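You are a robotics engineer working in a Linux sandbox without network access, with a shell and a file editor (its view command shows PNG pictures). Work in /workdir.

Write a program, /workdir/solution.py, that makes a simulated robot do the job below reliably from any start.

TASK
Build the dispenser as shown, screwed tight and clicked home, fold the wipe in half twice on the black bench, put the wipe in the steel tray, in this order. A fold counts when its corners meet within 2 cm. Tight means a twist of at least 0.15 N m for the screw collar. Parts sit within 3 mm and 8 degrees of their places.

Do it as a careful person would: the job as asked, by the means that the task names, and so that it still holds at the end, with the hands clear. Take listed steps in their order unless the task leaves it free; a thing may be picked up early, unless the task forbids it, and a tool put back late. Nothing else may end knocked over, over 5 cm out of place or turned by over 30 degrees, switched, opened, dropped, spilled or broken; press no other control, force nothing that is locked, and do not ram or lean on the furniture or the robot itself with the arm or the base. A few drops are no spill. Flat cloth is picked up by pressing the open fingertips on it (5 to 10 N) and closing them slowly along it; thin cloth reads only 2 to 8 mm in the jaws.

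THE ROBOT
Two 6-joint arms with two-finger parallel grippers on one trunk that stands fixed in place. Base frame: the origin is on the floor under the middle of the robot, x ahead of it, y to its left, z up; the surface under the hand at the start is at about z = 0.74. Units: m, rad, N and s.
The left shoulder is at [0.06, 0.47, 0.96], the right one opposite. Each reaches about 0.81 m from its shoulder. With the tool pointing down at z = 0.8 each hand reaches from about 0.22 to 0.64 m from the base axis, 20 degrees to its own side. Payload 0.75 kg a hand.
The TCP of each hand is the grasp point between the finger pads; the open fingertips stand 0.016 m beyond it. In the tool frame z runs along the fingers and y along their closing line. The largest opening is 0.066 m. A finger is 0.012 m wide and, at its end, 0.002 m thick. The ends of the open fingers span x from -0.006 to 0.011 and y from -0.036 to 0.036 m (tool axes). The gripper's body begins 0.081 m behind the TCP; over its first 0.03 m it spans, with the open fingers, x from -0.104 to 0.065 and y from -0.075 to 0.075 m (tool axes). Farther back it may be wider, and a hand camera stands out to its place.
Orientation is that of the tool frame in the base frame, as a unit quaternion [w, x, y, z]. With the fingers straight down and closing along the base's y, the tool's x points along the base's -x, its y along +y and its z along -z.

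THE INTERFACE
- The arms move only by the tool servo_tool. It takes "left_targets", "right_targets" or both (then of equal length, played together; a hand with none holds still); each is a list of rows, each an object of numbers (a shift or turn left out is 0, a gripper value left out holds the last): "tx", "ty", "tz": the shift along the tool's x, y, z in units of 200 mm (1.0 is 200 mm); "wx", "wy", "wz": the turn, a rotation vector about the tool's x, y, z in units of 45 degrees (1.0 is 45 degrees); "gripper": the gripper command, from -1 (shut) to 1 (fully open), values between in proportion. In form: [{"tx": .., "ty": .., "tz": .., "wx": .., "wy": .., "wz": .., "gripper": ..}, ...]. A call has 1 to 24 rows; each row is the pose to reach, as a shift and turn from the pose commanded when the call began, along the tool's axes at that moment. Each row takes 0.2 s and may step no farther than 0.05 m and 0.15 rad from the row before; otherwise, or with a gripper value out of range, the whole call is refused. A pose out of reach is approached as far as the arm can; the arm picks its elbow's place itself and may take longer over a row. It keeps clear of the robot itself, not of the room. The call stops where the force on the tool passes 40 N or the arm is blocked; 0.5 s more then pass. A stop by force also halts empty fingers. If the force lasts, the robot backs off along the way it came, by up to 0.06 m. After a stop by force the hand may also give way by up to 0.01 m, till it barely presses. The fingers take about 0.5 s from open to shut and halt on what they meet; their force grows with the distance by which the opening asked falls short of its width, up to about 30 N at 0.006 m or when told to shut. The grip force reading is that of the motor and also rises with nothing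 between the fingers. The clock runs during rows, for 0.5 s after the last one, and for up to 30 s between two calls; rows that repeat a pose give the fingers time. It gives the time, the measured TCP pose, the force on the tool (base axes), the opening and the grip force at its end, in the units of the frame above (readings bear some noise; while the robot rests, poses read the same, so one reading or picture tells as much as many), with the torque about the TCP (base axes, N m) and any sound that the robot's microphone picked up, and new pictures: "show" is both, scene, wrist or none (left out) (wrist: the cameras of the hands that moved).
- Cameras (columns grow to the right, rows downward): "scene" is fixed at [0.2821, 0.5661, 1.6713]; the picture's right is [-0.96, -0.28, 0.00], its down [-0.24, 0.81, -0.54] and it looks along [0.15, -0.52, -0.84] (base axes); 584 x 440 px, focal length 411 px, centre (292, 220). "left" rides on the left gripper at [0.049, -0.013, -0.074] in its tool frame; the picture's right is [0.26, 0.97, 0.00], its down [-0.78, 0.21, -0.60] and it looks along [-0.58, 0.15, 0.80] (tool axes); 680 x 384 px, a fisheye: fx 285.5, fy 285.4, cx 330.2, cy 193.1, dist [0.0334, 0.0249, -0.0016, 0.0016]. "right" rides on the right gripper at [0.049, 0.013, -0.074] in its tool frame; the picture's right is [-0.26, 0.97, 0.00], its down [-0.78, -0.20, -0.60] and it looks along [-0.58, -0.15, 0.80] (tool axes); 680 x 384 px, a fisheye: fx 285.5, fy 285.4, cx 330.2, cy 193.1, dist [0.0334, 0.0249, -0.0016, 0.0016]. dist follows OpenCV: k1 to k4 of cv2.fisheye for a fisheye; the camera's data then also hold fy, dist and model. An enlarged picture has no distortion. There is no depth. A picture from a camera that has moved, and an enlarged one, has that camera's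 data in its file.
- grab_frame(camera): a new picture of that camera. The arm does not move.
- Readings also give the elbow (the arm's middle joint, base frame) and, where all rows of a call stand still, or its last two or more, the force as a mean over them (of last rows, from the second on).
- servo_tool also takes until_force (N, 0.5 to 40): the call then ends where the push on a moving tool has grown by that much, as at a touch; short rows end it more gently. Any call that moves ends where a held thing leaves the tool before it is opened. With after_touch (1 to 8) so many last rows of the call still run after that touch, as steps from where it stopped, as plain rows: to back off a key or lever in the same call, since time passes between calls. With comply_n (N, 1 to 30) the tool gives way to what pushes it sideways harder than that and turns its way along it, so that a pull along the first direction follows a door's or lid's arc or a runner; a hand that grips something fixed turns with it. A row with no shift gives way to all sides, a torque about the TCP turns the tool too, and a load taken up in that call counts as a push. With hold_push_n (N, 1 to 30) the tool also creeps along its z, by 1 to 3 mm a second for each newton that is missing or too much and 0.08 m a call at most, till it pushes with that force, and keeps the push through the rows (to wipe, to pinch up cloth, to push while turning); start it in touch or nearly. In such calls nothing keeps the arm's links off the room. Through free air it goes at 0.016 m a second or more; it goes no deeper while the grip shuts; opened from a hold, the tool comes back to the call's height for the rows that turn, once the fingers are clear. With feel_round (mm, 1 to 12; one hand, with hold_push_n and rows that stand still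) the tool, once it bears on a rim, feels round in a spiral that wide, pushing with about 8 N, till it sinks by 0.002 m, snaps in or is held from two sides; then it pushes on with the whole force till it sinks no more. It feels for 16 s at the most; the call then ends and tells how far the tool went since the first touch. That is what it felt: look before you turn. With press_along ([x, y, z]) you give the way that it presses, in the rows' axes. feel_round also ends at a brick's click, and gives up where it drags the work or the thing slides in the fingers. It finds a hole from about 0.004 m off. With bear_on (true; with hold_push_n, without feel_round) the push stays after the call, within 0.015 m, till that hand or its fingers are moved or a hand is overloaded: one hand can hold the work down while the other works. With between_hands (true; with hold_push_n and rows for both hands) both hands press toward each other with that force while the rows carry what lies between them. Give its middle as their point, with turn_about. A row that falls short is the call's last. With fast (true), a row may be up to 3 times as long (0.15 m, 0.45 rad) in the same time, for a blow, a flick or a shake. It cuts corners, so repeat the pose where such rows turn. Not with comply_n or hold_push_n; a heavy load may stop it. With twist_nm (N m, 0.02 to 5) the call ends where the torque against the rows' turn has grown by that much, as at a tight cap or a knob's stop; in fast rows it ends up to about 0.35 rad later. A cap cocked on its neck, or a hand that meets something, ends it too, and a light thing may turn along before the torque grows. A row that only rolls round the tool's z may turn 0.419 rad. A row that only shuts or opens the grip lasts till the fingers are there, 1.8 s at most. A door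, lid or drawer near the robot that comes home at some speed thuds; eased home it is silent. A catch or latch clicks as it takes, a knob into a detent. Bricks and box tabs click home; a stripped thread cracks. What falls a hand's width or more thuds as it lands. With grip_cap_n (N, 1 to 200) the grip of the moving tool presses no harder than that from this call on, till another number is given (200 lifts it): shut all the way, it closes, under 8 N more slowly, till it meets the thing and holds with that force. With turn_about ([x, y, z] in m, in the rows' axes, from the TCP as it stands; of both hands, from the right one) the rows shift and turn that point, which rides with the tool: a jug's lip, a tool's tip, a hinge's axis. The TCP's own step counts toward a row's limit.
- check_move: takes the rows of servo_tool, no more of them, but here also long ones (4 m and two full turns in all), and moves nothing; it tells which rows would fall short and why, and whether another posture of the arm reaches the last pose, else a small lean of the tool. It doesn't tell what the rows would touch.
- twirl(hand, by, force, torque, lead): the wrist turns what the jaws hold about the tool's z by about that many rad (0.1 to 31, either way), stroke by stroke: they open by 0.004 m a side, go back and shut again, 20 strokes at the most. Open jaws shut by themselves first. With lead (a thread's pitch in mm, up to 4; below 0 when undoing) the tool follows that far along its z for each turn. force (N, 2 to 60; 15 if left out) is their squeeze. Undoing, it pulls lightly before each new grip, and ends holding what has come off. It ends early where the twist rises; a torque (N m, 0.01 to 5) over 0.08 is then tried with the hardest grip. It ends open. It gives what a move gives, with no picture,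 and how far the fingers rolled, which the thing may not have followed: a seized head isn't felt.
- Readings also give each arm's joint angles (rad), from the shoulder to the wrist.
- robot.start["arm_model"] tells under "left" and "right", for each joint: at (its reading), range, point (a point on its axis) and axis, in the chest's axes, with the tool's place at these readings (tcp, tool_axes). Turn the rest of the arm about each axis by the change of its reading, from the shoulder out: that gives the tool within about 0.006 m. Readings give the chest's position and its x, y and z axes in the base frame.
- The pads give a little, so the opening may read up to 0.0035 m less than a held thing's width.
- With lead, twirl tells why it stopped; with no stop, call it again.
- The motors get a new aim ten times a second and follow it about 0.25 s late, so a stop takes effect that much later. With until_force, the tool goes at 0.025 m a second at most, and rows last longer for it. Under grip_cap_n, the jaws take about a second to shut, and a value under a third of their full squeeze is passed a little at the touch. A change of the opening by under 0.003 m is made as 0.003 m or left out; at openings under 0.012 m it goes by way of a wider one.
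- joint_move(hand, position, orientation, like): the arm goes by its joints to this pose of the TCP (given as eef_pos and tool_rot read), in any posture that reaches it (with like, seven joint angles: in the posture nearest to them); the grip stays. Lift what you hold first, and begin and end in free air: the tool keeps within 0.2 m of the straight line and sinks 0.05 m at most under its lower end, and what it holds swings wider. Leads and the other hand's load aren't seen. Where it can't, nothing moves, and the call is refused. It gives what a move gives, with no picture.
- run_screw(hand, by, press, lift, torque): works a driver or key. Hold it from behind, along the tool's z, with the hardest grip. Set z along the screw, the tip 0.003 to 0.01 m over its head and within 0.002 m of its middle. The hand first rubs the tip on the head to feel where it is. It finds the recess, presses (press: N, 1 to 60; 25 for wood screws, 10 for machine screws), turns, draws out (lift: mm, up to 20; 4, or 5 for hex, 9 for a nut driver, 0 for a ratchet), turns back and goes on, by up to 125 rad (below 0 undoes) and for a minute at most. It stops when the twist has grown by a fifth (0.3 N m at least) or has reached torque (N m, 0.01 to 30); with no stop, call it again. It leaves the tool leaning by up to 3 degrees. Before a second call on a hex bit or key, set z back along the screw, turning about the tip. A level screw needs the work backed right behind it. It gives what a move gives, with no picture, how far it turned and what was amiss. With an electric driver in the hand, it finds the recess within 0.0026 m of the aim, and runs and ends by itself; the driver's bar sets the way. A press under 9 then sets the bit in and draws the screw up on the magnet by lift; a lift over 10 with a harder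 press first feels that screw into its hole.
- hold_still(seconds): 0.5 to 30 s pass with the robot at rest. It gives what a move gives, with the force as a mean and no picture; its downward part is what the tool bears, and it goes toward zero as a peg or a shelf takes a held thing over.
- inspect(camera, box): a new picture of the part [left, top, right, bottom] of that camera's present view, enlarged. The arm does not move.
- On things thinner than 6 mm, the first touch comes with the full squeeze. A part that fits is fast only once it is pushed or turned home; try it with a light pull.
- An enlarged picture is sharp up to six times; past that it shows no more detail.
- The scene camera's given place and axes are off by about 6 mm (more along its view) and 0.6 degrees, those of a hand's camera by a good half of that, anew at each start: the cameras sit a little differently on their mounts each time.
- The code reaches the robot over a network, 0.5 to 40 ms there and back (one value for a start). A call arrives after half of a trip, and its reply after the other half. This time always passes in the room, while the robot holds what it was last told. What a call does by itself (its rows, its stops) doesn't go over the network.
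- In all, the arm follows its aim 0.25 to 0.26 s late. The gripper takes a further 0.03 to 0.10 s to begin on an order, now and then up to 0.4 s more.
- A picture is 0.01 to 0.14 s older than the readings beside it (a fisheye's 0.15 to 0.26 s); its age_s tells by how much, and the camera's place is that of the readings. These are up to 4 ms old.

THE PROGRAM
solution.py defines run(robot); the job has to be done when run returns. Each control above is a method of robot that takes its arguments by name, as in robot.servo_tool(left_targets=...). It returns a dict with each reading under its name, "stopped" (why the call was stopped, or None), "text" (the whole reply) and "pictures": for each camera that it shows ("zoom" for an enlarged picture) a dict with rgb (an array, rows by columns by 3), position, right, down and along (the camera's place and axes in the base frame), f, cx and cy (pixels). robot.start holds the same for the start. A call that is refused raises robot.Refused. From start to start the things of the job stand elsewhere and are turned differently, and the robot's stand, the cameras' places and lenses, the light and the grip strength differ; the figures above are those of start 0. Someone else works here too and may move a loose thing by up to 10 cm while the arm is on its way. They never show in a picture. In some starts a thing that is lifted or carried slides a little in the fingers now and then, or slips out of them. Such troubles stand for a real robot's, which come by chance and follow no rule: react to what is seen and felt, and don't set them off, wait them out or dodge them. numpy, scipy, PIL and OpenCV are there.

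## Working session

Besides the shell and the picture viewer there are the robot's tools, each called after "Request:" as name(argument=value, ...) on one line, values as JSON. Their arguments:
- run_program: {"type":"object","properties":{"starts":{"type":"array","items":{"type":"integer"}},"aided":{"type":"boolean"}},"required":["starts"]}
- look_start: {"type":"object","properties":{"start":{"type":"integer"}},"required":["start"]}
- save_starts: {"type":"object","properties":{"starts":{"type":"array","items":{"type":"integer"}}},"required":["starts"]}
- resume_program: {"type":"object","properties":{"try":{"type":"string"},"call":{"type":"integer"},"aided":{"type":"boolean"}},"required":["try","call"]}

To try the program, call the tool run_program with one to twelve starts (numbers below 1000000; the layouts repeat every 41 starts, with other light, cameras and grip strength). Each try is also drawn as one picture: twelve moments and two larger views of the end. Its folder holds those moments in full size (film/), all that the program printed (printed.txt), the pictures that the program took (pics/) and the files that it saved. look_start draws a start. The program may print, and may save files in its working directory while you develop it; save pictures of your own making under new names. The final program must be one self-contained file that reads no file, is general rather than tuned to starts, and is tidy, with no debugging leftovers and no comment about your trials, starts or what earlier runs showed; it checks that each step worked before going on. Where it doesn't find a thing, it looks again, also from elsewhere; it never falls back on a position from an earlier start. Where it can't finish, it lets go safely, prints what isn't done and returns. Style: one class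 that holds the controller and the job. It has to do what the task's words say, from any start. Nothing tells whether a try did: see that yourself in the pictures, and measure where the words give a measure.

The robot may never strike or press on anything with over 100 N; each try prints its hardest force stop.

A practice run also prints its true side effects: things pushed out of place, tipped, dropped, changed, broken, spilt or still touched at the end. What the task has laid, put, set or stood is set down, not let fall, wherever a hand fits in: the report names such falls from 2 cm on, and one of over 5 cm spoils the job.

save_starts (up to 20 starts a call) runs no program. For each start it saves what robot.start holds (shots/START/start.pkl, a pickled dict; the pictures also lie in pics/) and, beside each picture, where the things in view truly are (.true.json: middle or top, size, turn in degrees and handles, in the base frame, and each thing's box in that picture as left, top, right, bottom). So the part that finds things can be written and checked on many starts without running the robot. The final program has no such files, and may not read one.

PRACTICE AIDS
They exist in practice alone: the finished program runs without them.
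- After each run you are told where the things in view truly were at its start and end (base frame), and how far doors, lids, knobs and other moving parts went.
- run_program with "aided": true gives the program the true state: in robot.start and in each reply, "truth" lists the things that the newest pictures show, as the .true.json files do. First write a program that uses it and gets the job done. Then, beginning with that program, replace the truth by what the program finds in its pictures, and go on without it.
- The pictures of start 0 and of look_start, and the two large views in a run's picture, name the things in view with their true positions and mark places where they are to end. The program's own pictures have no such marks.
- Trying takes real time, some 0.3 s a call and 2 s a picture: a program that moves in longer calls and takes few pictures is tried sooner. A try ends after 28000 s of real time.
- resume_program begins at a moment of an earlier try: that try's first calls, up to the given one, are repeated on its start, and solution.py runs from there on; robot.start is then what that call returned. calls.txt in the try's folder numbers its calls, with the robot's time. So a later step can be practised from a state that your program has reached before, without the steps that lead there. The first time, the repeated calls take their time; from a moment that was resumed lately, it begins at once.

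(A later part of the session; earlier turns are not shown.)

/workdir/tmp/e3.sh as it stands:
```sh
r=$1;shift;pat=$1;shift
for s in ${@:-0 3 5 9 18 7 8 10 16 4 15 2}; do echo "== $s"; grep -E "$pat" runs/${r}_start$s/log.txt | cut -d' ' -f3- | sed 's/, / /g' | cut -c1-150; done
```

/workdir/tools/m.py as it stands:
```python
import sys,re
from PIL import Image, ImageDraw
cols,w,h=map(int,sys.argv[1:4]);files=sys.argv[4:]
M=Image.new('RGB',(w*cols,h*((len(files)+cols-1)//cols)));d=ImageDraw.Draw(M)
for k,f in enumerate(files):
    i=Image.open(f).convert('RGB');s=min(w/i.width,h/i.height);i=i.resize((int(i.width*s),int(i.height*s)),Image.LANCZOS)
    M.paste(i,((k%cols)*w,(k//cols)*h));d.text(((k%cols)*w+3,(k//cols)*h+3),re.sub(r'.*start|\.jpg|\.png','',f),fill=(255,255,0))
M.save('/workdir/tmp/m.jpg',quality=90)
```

View /workdir/tmp/m.jpg

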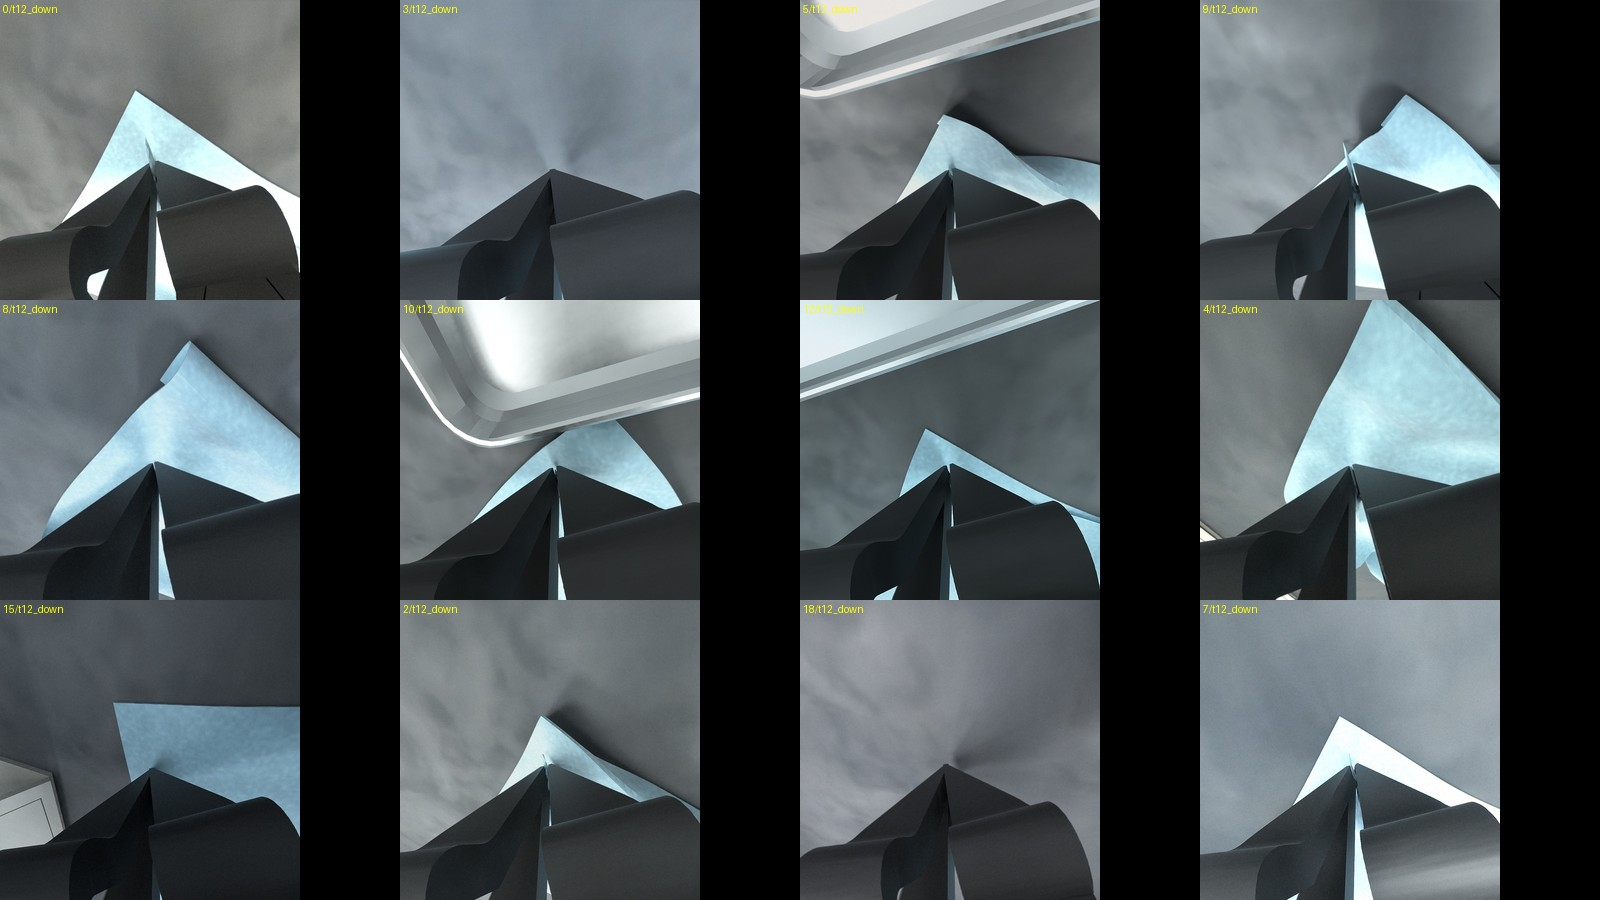

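```bash
cd /workdir && bash tmp/e3.sh 024 "AT 2 (down|laid) r" 0 3 5 9 18 7 8 10 12 4 15 2; python tools/m.py 4 400 300 $(for s in 0 5 9 7 12 2; do ls runs/024_start$s/t*_down.jpg | sed -n '4p;6p';done)
```

```text
== 0
AT 2 down r tip (15 16 19) corners (15 14 27) (5 7 2) (-2 -4 1) (8 8 18) w 2.2
AT 2 laid r tip (7 5 63) corners (7 16 19) (0 22 2) (-8 14 1) (5 41 5) w 49.7
== 3
== 5
AT 2 down r tip (15 13 20) corners (26 21 51) (4 11 3) (-1 -22 1) (10 5 20) w 1.6
AT 2 laid r tip (9 3 59) corners (-40 25 18) (6 19 1) (1 -16 1) (-19 19 15) w 49.8
== 9
AT 2 down r tip (14 14 20) corners (0 22 41) (-2 24 2) (-1 -19 1) (34 35 19) w 0.0
AT 2 laid r tip (8 3 59) corners (-21 48 1) (-4 37 1) (-1 -10 1) (30 40 16) w 49.8
== 18
AT 2 down r tip (10 11 18) corners (34 52 12) (66 -58 3) w 2.3
AT 2 laid r tip (5 -1 62) corners (35 59 10) w 49.5
== 7
AT 2 down r tip (14 51 16) corners (-1 122 28) (2 117 33) w 2.3
AT 2 laid r tip (26 5 54) corners w 49.8
== 8
AT 2 down r tip (19 18 19) corners (7 82 2) (-11 59 1) w 0.0
AT 2 laid r tip (9 7 61) corners (11 87 2) (-11 59 1) w 49.9
== 10
AT 2 down r tip (15 16 20) corners (53 32 7) (-1 19 3) (-4 -14 1) (17 19 19) w 2.2
AT 2 laid r tip (9 4 62) corners (36 58 18) (8 43 2) (3 10 1) (20 35 16) w 50.2
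== 12
AT 2 down r tip (18 20 15) corners (-6 -4 1) (16 10 21) (25 20 17) (-1 8 2) w 1.2
AT 2 laid r tip (33 12 52) corners (6 -16 1) (6 3 26) (30 17 36) (9 -3 2) w 50.4
== 4
AT 2 down r tip (16 15 19) corners (16 13 20) (-7 81 2) (-7 29 1) (9 8 20) w 1.8
AT 2 laid r tip (9 6 60) corners (3 15 17) (-6 37 1) (30 3 28) w 50.0
== 15
== 2
AT 2 down r tip (22 13 18) corners (8 1 34) (-1 5 2) (-1 0 1) (8 -1 14) w 1.9
AT 2 laid r tip (7 3 58) corners (-26 24 19) (-2 24 2) (-2 18 1) (26 15 11) w 50.2
```

View /workdir/tmp/m.jpg

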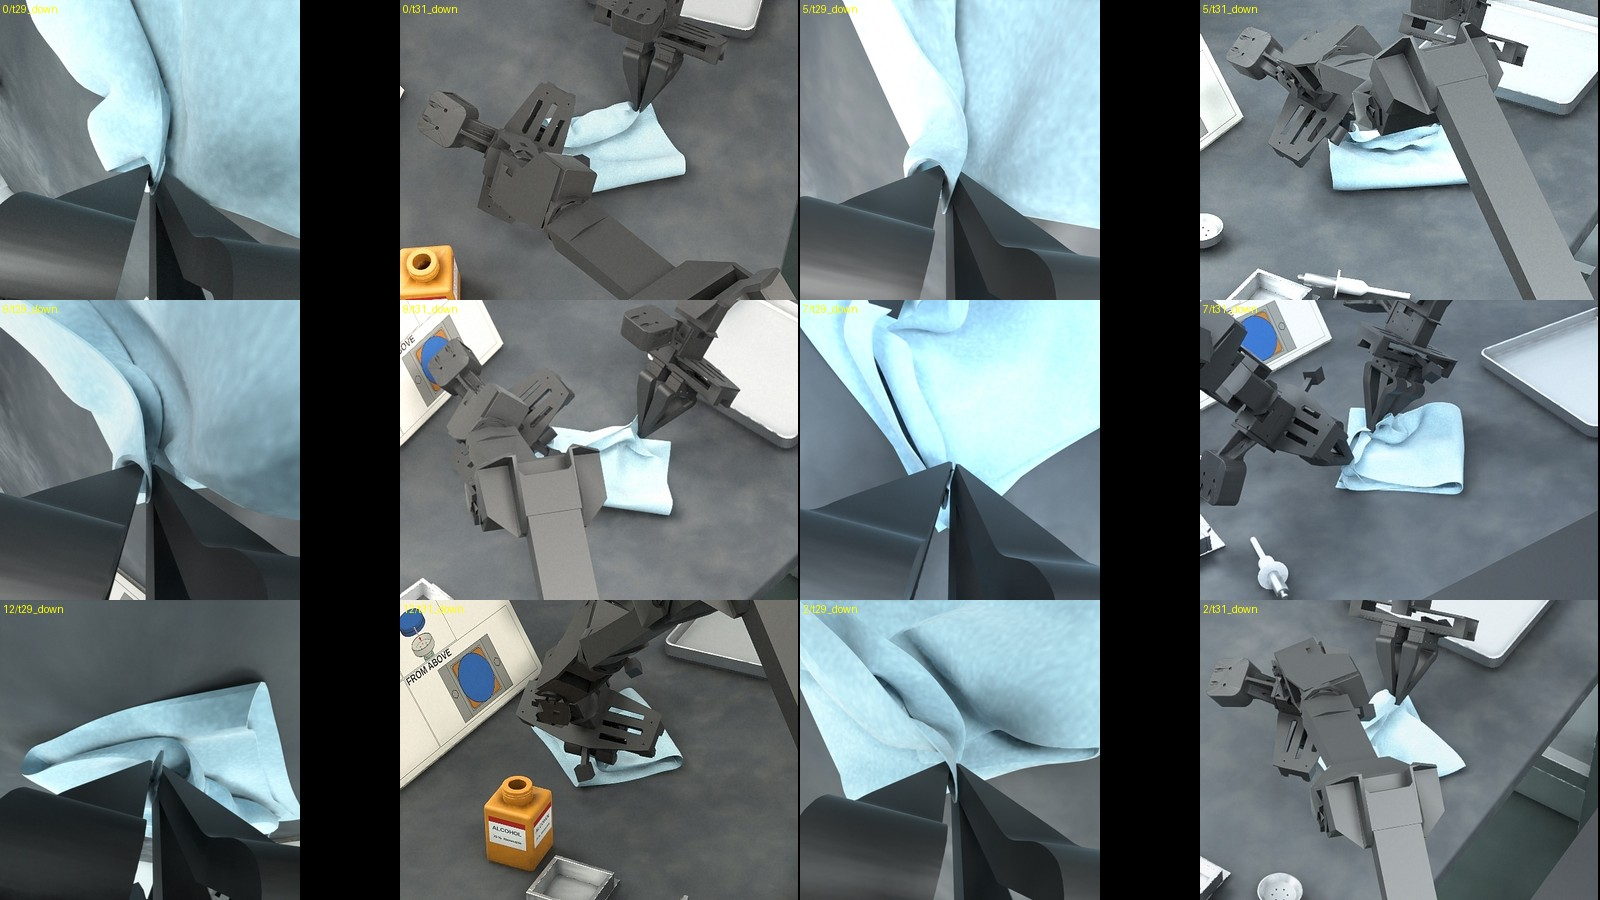

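```bash
cd /workdir && ls src dev tools && wc -l src/* && cat src/06_parts.py
```

```text
dev:
asm1.py
cache.py
cloth1.py
cloth10.py
cloth11.py
cloth12.py
cloth13.py
cloth14.py
cloth15.py
cloth2.py
cloth3.py
cloth4.py
cloth5.py
cloth6.py
cloth7.py
cloth8.py
cloth9.py
cloth_util.py
fine1.py
fine2.py
grip1.py
peck1.py
plan1.py
plan2.py
spy.py
survey0.py
util.py

src:
00_head.py
05_shapes.py
06_parts.py
10_class.py
20_arm.py
30_vision.py
40_survey.py
50_plan.py
60_build.py
70_wipe.py

tools:
ba.py
build.py
cache.py
cl.py
core.py
dry.py
ed.py
kin.py
lay.py
lg.sh
m.py
models.py
mont.py
off.py
   105 src/00_head.py
    72 src/05_shapes.py
   117 src/06_parts.py
    34 src/10_class.py
   227 src/20_arm.py
   223 src/30_vision.py
   199 src/40_survey.py
   106 src/50_plan.py
   466 src/60_build.py
   415 src/70_wipe.py
  1964 total
def square(z, half):
    return ring(z, 0, (half, half), count=4)


def labels(half_width, distance, heights):
    """Outlines of the bands of a label on each of four walls."""
    return [np.array([[distance, -half_width, low], [distance, half_width, low], [distance, half_width, high],
                      [distance, -half_width, high]]) / 1000 @ turn(Z * wall * np.pi / 2).T
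            for wall in range(4) for low, high in zip(heights, heights[1:])]


FORMS = {
    'bottle': shape([np.vstack([lathe((0, 1.9), (2, 3.85), (67.3, 3.85), (69.3, 2.35), half=(22.2, 22.2)),
                                ring(72, 15.1)]), lathe((72, 15.1), (85, 15.2), (85.9, 14.7))],
                    [ring(85.9, 9)] + labels(20.1, 26.15, (27.6, 53.3, 59.8)), middle=43, hue=(34, 14), sides=4,
                    marks=[(square(62, 27), 1)], blur=4),
    'pump': shape([lathe((-72.4, 2.8), (-30.2, 2.8)), lathe((-30.2, 2.8), (-24.1, 7.6), (0, 7.6)),
                   lathe((0, 14.5), (2.1, 14.5)), lathe((2.1, 6.2), (33.2, 6.2), (33.7, 5.7)),
                   lathe((33.7, 3.2), (40, 3.2), (40.5, 2.7))], middle=-16, sides=1,
                  rest=pose(Z * 0.0143, turn(Y * np.radians(80.9))),
                  marks=[(ring(7, 0, (21, 2.8), (-50, 0), 4), 1), (ring(13, 0, (13, 7.6), (-14, 0), 4), 1),
                         (ring(13, 0, (2, 14), (1, 0), 4), 1), (ring(18, 0, (16, 4), (20, 0), 4), 1)]),
    'stem': shape([lathe((33.7, 3.2), (39.3, 3.2), (40.5, 2))], [ring(40.5, 2), ring(39.3, 3.2), ring(33.7, 5.45)],
                  middle=36),
    'collar': shape([lathe((0, 20.9), (10.8, 20.9), (13.1, 20.6), (13.8, 20.3))], [ring(13.7, 20.4), ring(13.8, 7.35)],
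                    middle=7, hue=(0, 16), marks=[(ring(10, 21), 1)], blur=3),
    'sleeve': shape([lathe((0, 10.5), (0.6, 11.15), (24.5, 11.15), (25.1, 10.55))],
                    [ring(25.1, 10.55), ring(25.1, 7.4), ring(24.5, 6.8)], [ring(0.6, 6.8)], mouth=(0.0245, 0.0065),
                    middle=12.5, hue=(152, 25), marks=[(ring(16, 12), 1)], blur=3),
    'dish': shape([lathe((0, 7), (8.5, 22.8), (20, 23.55))],
                  [ring(20, 23.55), ring(20, 22.2)], [ring(13.5, 17)], mouth=(0.02, 0.0217), middle=14,
                  marks=[(ring(20, 23.5), 1)]),
    'cover': shape([lathe((0, 27.2), (12.2, 27.2), (13.95, 26.45), (14.7, 24.7))], middle=7.5, hue=(214, 20),
                   marks=[(ring(10, 27.5), 1)], blur=3),
    'nest': shape([block((-32, 32), (-46.2, 46.2), (0, 1.6)), block((-32.1, 32.1), (-32.1, 32.1), (1.6, 21.5))],
                  [square(21.5, 32.1), square(21.5, 28)], middle=15, sides=2,
                  marks=[(square(21.5, 32), 1), (ring(1.6, 0, (32, 46), count=4), 1)]),
    'stand': shape([lathe((0, 28), (4.8, 28)), lathe((4.8, 14), (78.9, 14))],
                   [ring(4.8, 28), ring(78.9, 14), ring(78.9, 9.1)], middle=40,
                   marks=[(ring(4.8, 28), 1), (ring(78.9, 14), 1), (ring(78.9, 9.1), -1)]),
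    'tray': shape([lathe((0, 6), (22, 10), half=(100, 100))], [ring(22, 10, (100, 100))], middle=11, sides=4,
                  marks=[(ring(22, 10, (100, 100)), 1)], blur=4),
    'leaflet': shape([np.vstack([block((-96, 96), (-210, 210), (0,)), block((-2, 2), (-210, 210), (265,))])],
                     middle=100, sides=2, marks=[(ring(0, 0, (96, 210), count=4), 1)], blur=5),
    'wipe': shape([block((-152, 152), (-152, 152), (0, 1))], hue=(195, 30), sides=4, marks=[(square(1, 152), 1)],
                  blur=12),
    'corner': shape([], [np.array([[0, 0, 1], [22, 0, 1], [0, 0, 1], [0, 22, 1]]) / 1000], middle=1, sides=1,
                    marks=[(np.array([[0, 0, 1], [30, 0, 1], [0, 30, 1]]) / 1000, 1.6)], blur=1.5),
}

# The hand in its tool frame; the finger is the one on the side of +y, with the jaws shut.
FINGER = [np.vstack([block((-1, 9), (0, 2), (16,)), block((-27, 20), (6, 25), (-50,))]),
          block((-28, 28), (6, 27), (-78, -47))]
PALM = [block((-22, 22), (-78, 78), (-108, -75)), block((15, 66), (-26, 26), (-97, -68)),
        block((-117, -20), (-27, 27), (-142, -94)), block((-42, 42), (-42, 42), (-250, -85))]
PAD = np.array([0.0035, 0, 0.012])       # middle of the gripping ends of the fingers
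HUB = np.array([0, 0, 0.012])            # the point between them that stays put when the wrist rolls
TIP = np.array([0.004, 0, FINGERTIP])    # middle of the fingertips
FINGER_FACES, PALM_FACES = [faces(body) for body in FINGER], [faces(body) for body in PALM]
FINGER_SKIN, PALM_SKIN = [np.vstack([surface_points(body, 0.014) for body in bodies]) for bodies in (FINGER, PALM)]
ROBOT_STAND = surface_points(block((120, 185), (-620, 620), (740, 835)), 0.02)

# Where a part may be gripped: height on its axis and width there. It is fitted with the first of these grips.
GRIPS = {'bottle': [(0.078, 0.029)], 'pump': [(0.019, 0.012), (-0.014, 0.0145), (-0.040, 0.005)],
         'collar': [(0.007, 0.040)], 'sleeve': [(0.014, 0.021)], 'dish': [(0.014, 0.046)], 'cover': [(0.007, 0.053)]}

# The dispenser from the bottom up. A part is aimed at onto, to within play, and ends seat above that one's origin. So
# far above the seat it clears the work (clear) and may catch on an edge (rim). A push fit is pressed at its floor.
STEPS = {
    'bottle': Record(onto='nest', play=0.003, seat=0.004, clear=0.0175, rim=0.0175, floor=None),
    'pump': Record(onto='bottle', play=0.006, seat=0.086, clear=0.0725, rim=0.0725, floor=None),
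    'collar': Record(onto='stem', play=0.0018, seat=-0.003, clear=0.0435, rim=0.025, floor=None),
    'sleeve': Record(onto='stem', play=0.0016, seat=0.005, clear=0.0355, rim=0.0287, floor=None),
    'dish': Record(onto='stem', play=0.0015, seat=0.0337, clear=0.0068, rim=0.0068, floor=0.0135),
    'cover': Record(onto='dish', play=0.002, seat=0.0137, clear=0.0063, rim=0.0063, floor=0.0147),
}
AWKWARD = 5.0                   # a part whose grasp costs more than this is first moved to a better spot
LEAD = 0.003 / (2 * np.pi)      # how far the collar sinks for each radian
COLLAR_HOME = -0.009            # its height over the pump's origin when it is right down
NEST_SETBACK = 0.207            # how far behind the bench's front edge the nest is bolted down
SIDE = 0.303                    # of the open wipe
HALVED = np.array([[0, 1, 0], [0, -1, 0], [1, -1, 0], [1, 1, 0]]) * [0.145, SIDE / 2, 0]
LEANS = np.array([(x, y, 0) for x in np.arange(-8, 9) * 0.15 for y in np.arange(-8, 9) * 0.15 if np.hypot(x, y) < 1.25])
CELL = 0.005                    # of the map of the room over the bench
MAP_ORIGIN, MAP_SIZE = np.array([0.05, -0.65, BENCH]), np.array([180, 260, 70])
# Points on the hand, the room that each needs, and how far it moves along y as the jaws open.
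HAND_PROBES = np.array([(*point, 0.018, 0) for body in PALM for point in surface_points(body, 0.026)]
                       + [(*point * [1, side, 1], 0.004, side / 2) for body in FINGER for point in surface_points(body, 0.02)
                          for side in (1, -1)])

# How a hand handles a corner of the wipe. Each leg of its way has stops, a speed and how far round its target it then
# looks. A stop is given from that target: the fingertips' place (along the wipe's side, across toward the other hand, up),
# their swivel, their lean (along, across) and how much that lean matters.
FIRST_FOLD = Record(
    gap=0.13, opening=0.052, bite=0.011, slide=0.011, lean=0, care=2, slack=0.018, drift=0.01, exit=[(0, 0, 0.045)],
    legs=[([(-0.038, 0.015, 0.325, 0.8, 0, 0, 1)], 0.02, 0), ([(0.152, 0.015, 0.125, 0.8, 0, 0, 1)], 0.044, 0),
          ([(0.12, 0.015, 0.1, 0.6, 0, 0, 1), (0.078, 0.015, 0.066, 0.4, 0, 0, 1)], 0.02, 0.045),
          ([(0.042, 0.014, 0.04, 0.1, 0, 0, 1), (0.012, 0.012, 0.009, 0, 0, 0, 2)], 0.012, 0)])
TURNING_OVER = [Record(
    gap=0.053, opening=OPENING, bite=0.014, slide=0.012, lean=0.6, care=3, slack=0.024, drift=-0.012, exit=[(-0.015, -0.015, 0.04)],
    legs=[([(0.28, 0.016, 0.045, 0, 0, 0.6, 2)], 0.02, 0),
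          ([(0.215, 0.016, 0.08, 0.15, 0, 0.7, 2), (0.17, 0.016, 0.08, 0.35, 0.2, 0.7, 2)], 0.02, 0.06),
          ([(0.125, 0.016 + aside / 2, 0.066, 0.55, 0.4, 0.7, 1), (0.09, 0.016 + aside, 0.042, 0.65, 0.55, 0.6, 1),
            (0.065, 0.016 + aside, 0.02, 0.7, 0.6, 0.6, 3)], 0.014, 0)]) for aside in (-0.045, 0.045)]
MATCHING = Record(
    gap=0.075, opening=0.06, bite=0.012, slide=0.011, lean=0, care=2, slack=0.018, drift=0.01, exit=[(0, 0, 0.045)],
    legs=[([(0.06, 0.016, 0.045, 0, 0, 0.2, 1)], 0.012, 0.04), ([(0.012, 0.012, 0.011, 0, 0, 0, 2)], 0.01, 0)])
LOWERING = Record(
    gap=0.04, slack=0.024, drift=-0.012, exit=[(-0.015, -0.015, 0.04)],
    legs=[([(0.08, 0.016, 0.045, 0.7, 0.55, 0.6, 1)], 0.012, 0.04), ([(0.04, 0.016, 0.02, 0.7, 0.6, 0.6, 3)], 0.01, 0)])
TRAY_LAYING = Record(
    gap=np.inf, opening=OPENING, bite=0.012, slide=0.01, lean=0, care=2, slack=0.024, drift=0, exit=[(0, 0, 0.05)],
    legs=[([(0.19, 0.19, 0.045, 0, 0, 0, 1)], 0.014, 0),
          ([(0.11, 0.11, 0.045, 0, 0, 0, 1), (0.05, 0.05, 0.03, 0, 0, 0, 1), (0.015, 0.015, 0.014, 0, 0, 0, 2)], 0.014, 0)])
HAUL = 0.09                     # how far the halved wipe is drawn back before its end is turned over
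EAR = pose((0.028, -0.05, 0))   # where the open corner of that end first lands, from the corner that it is to meet
```

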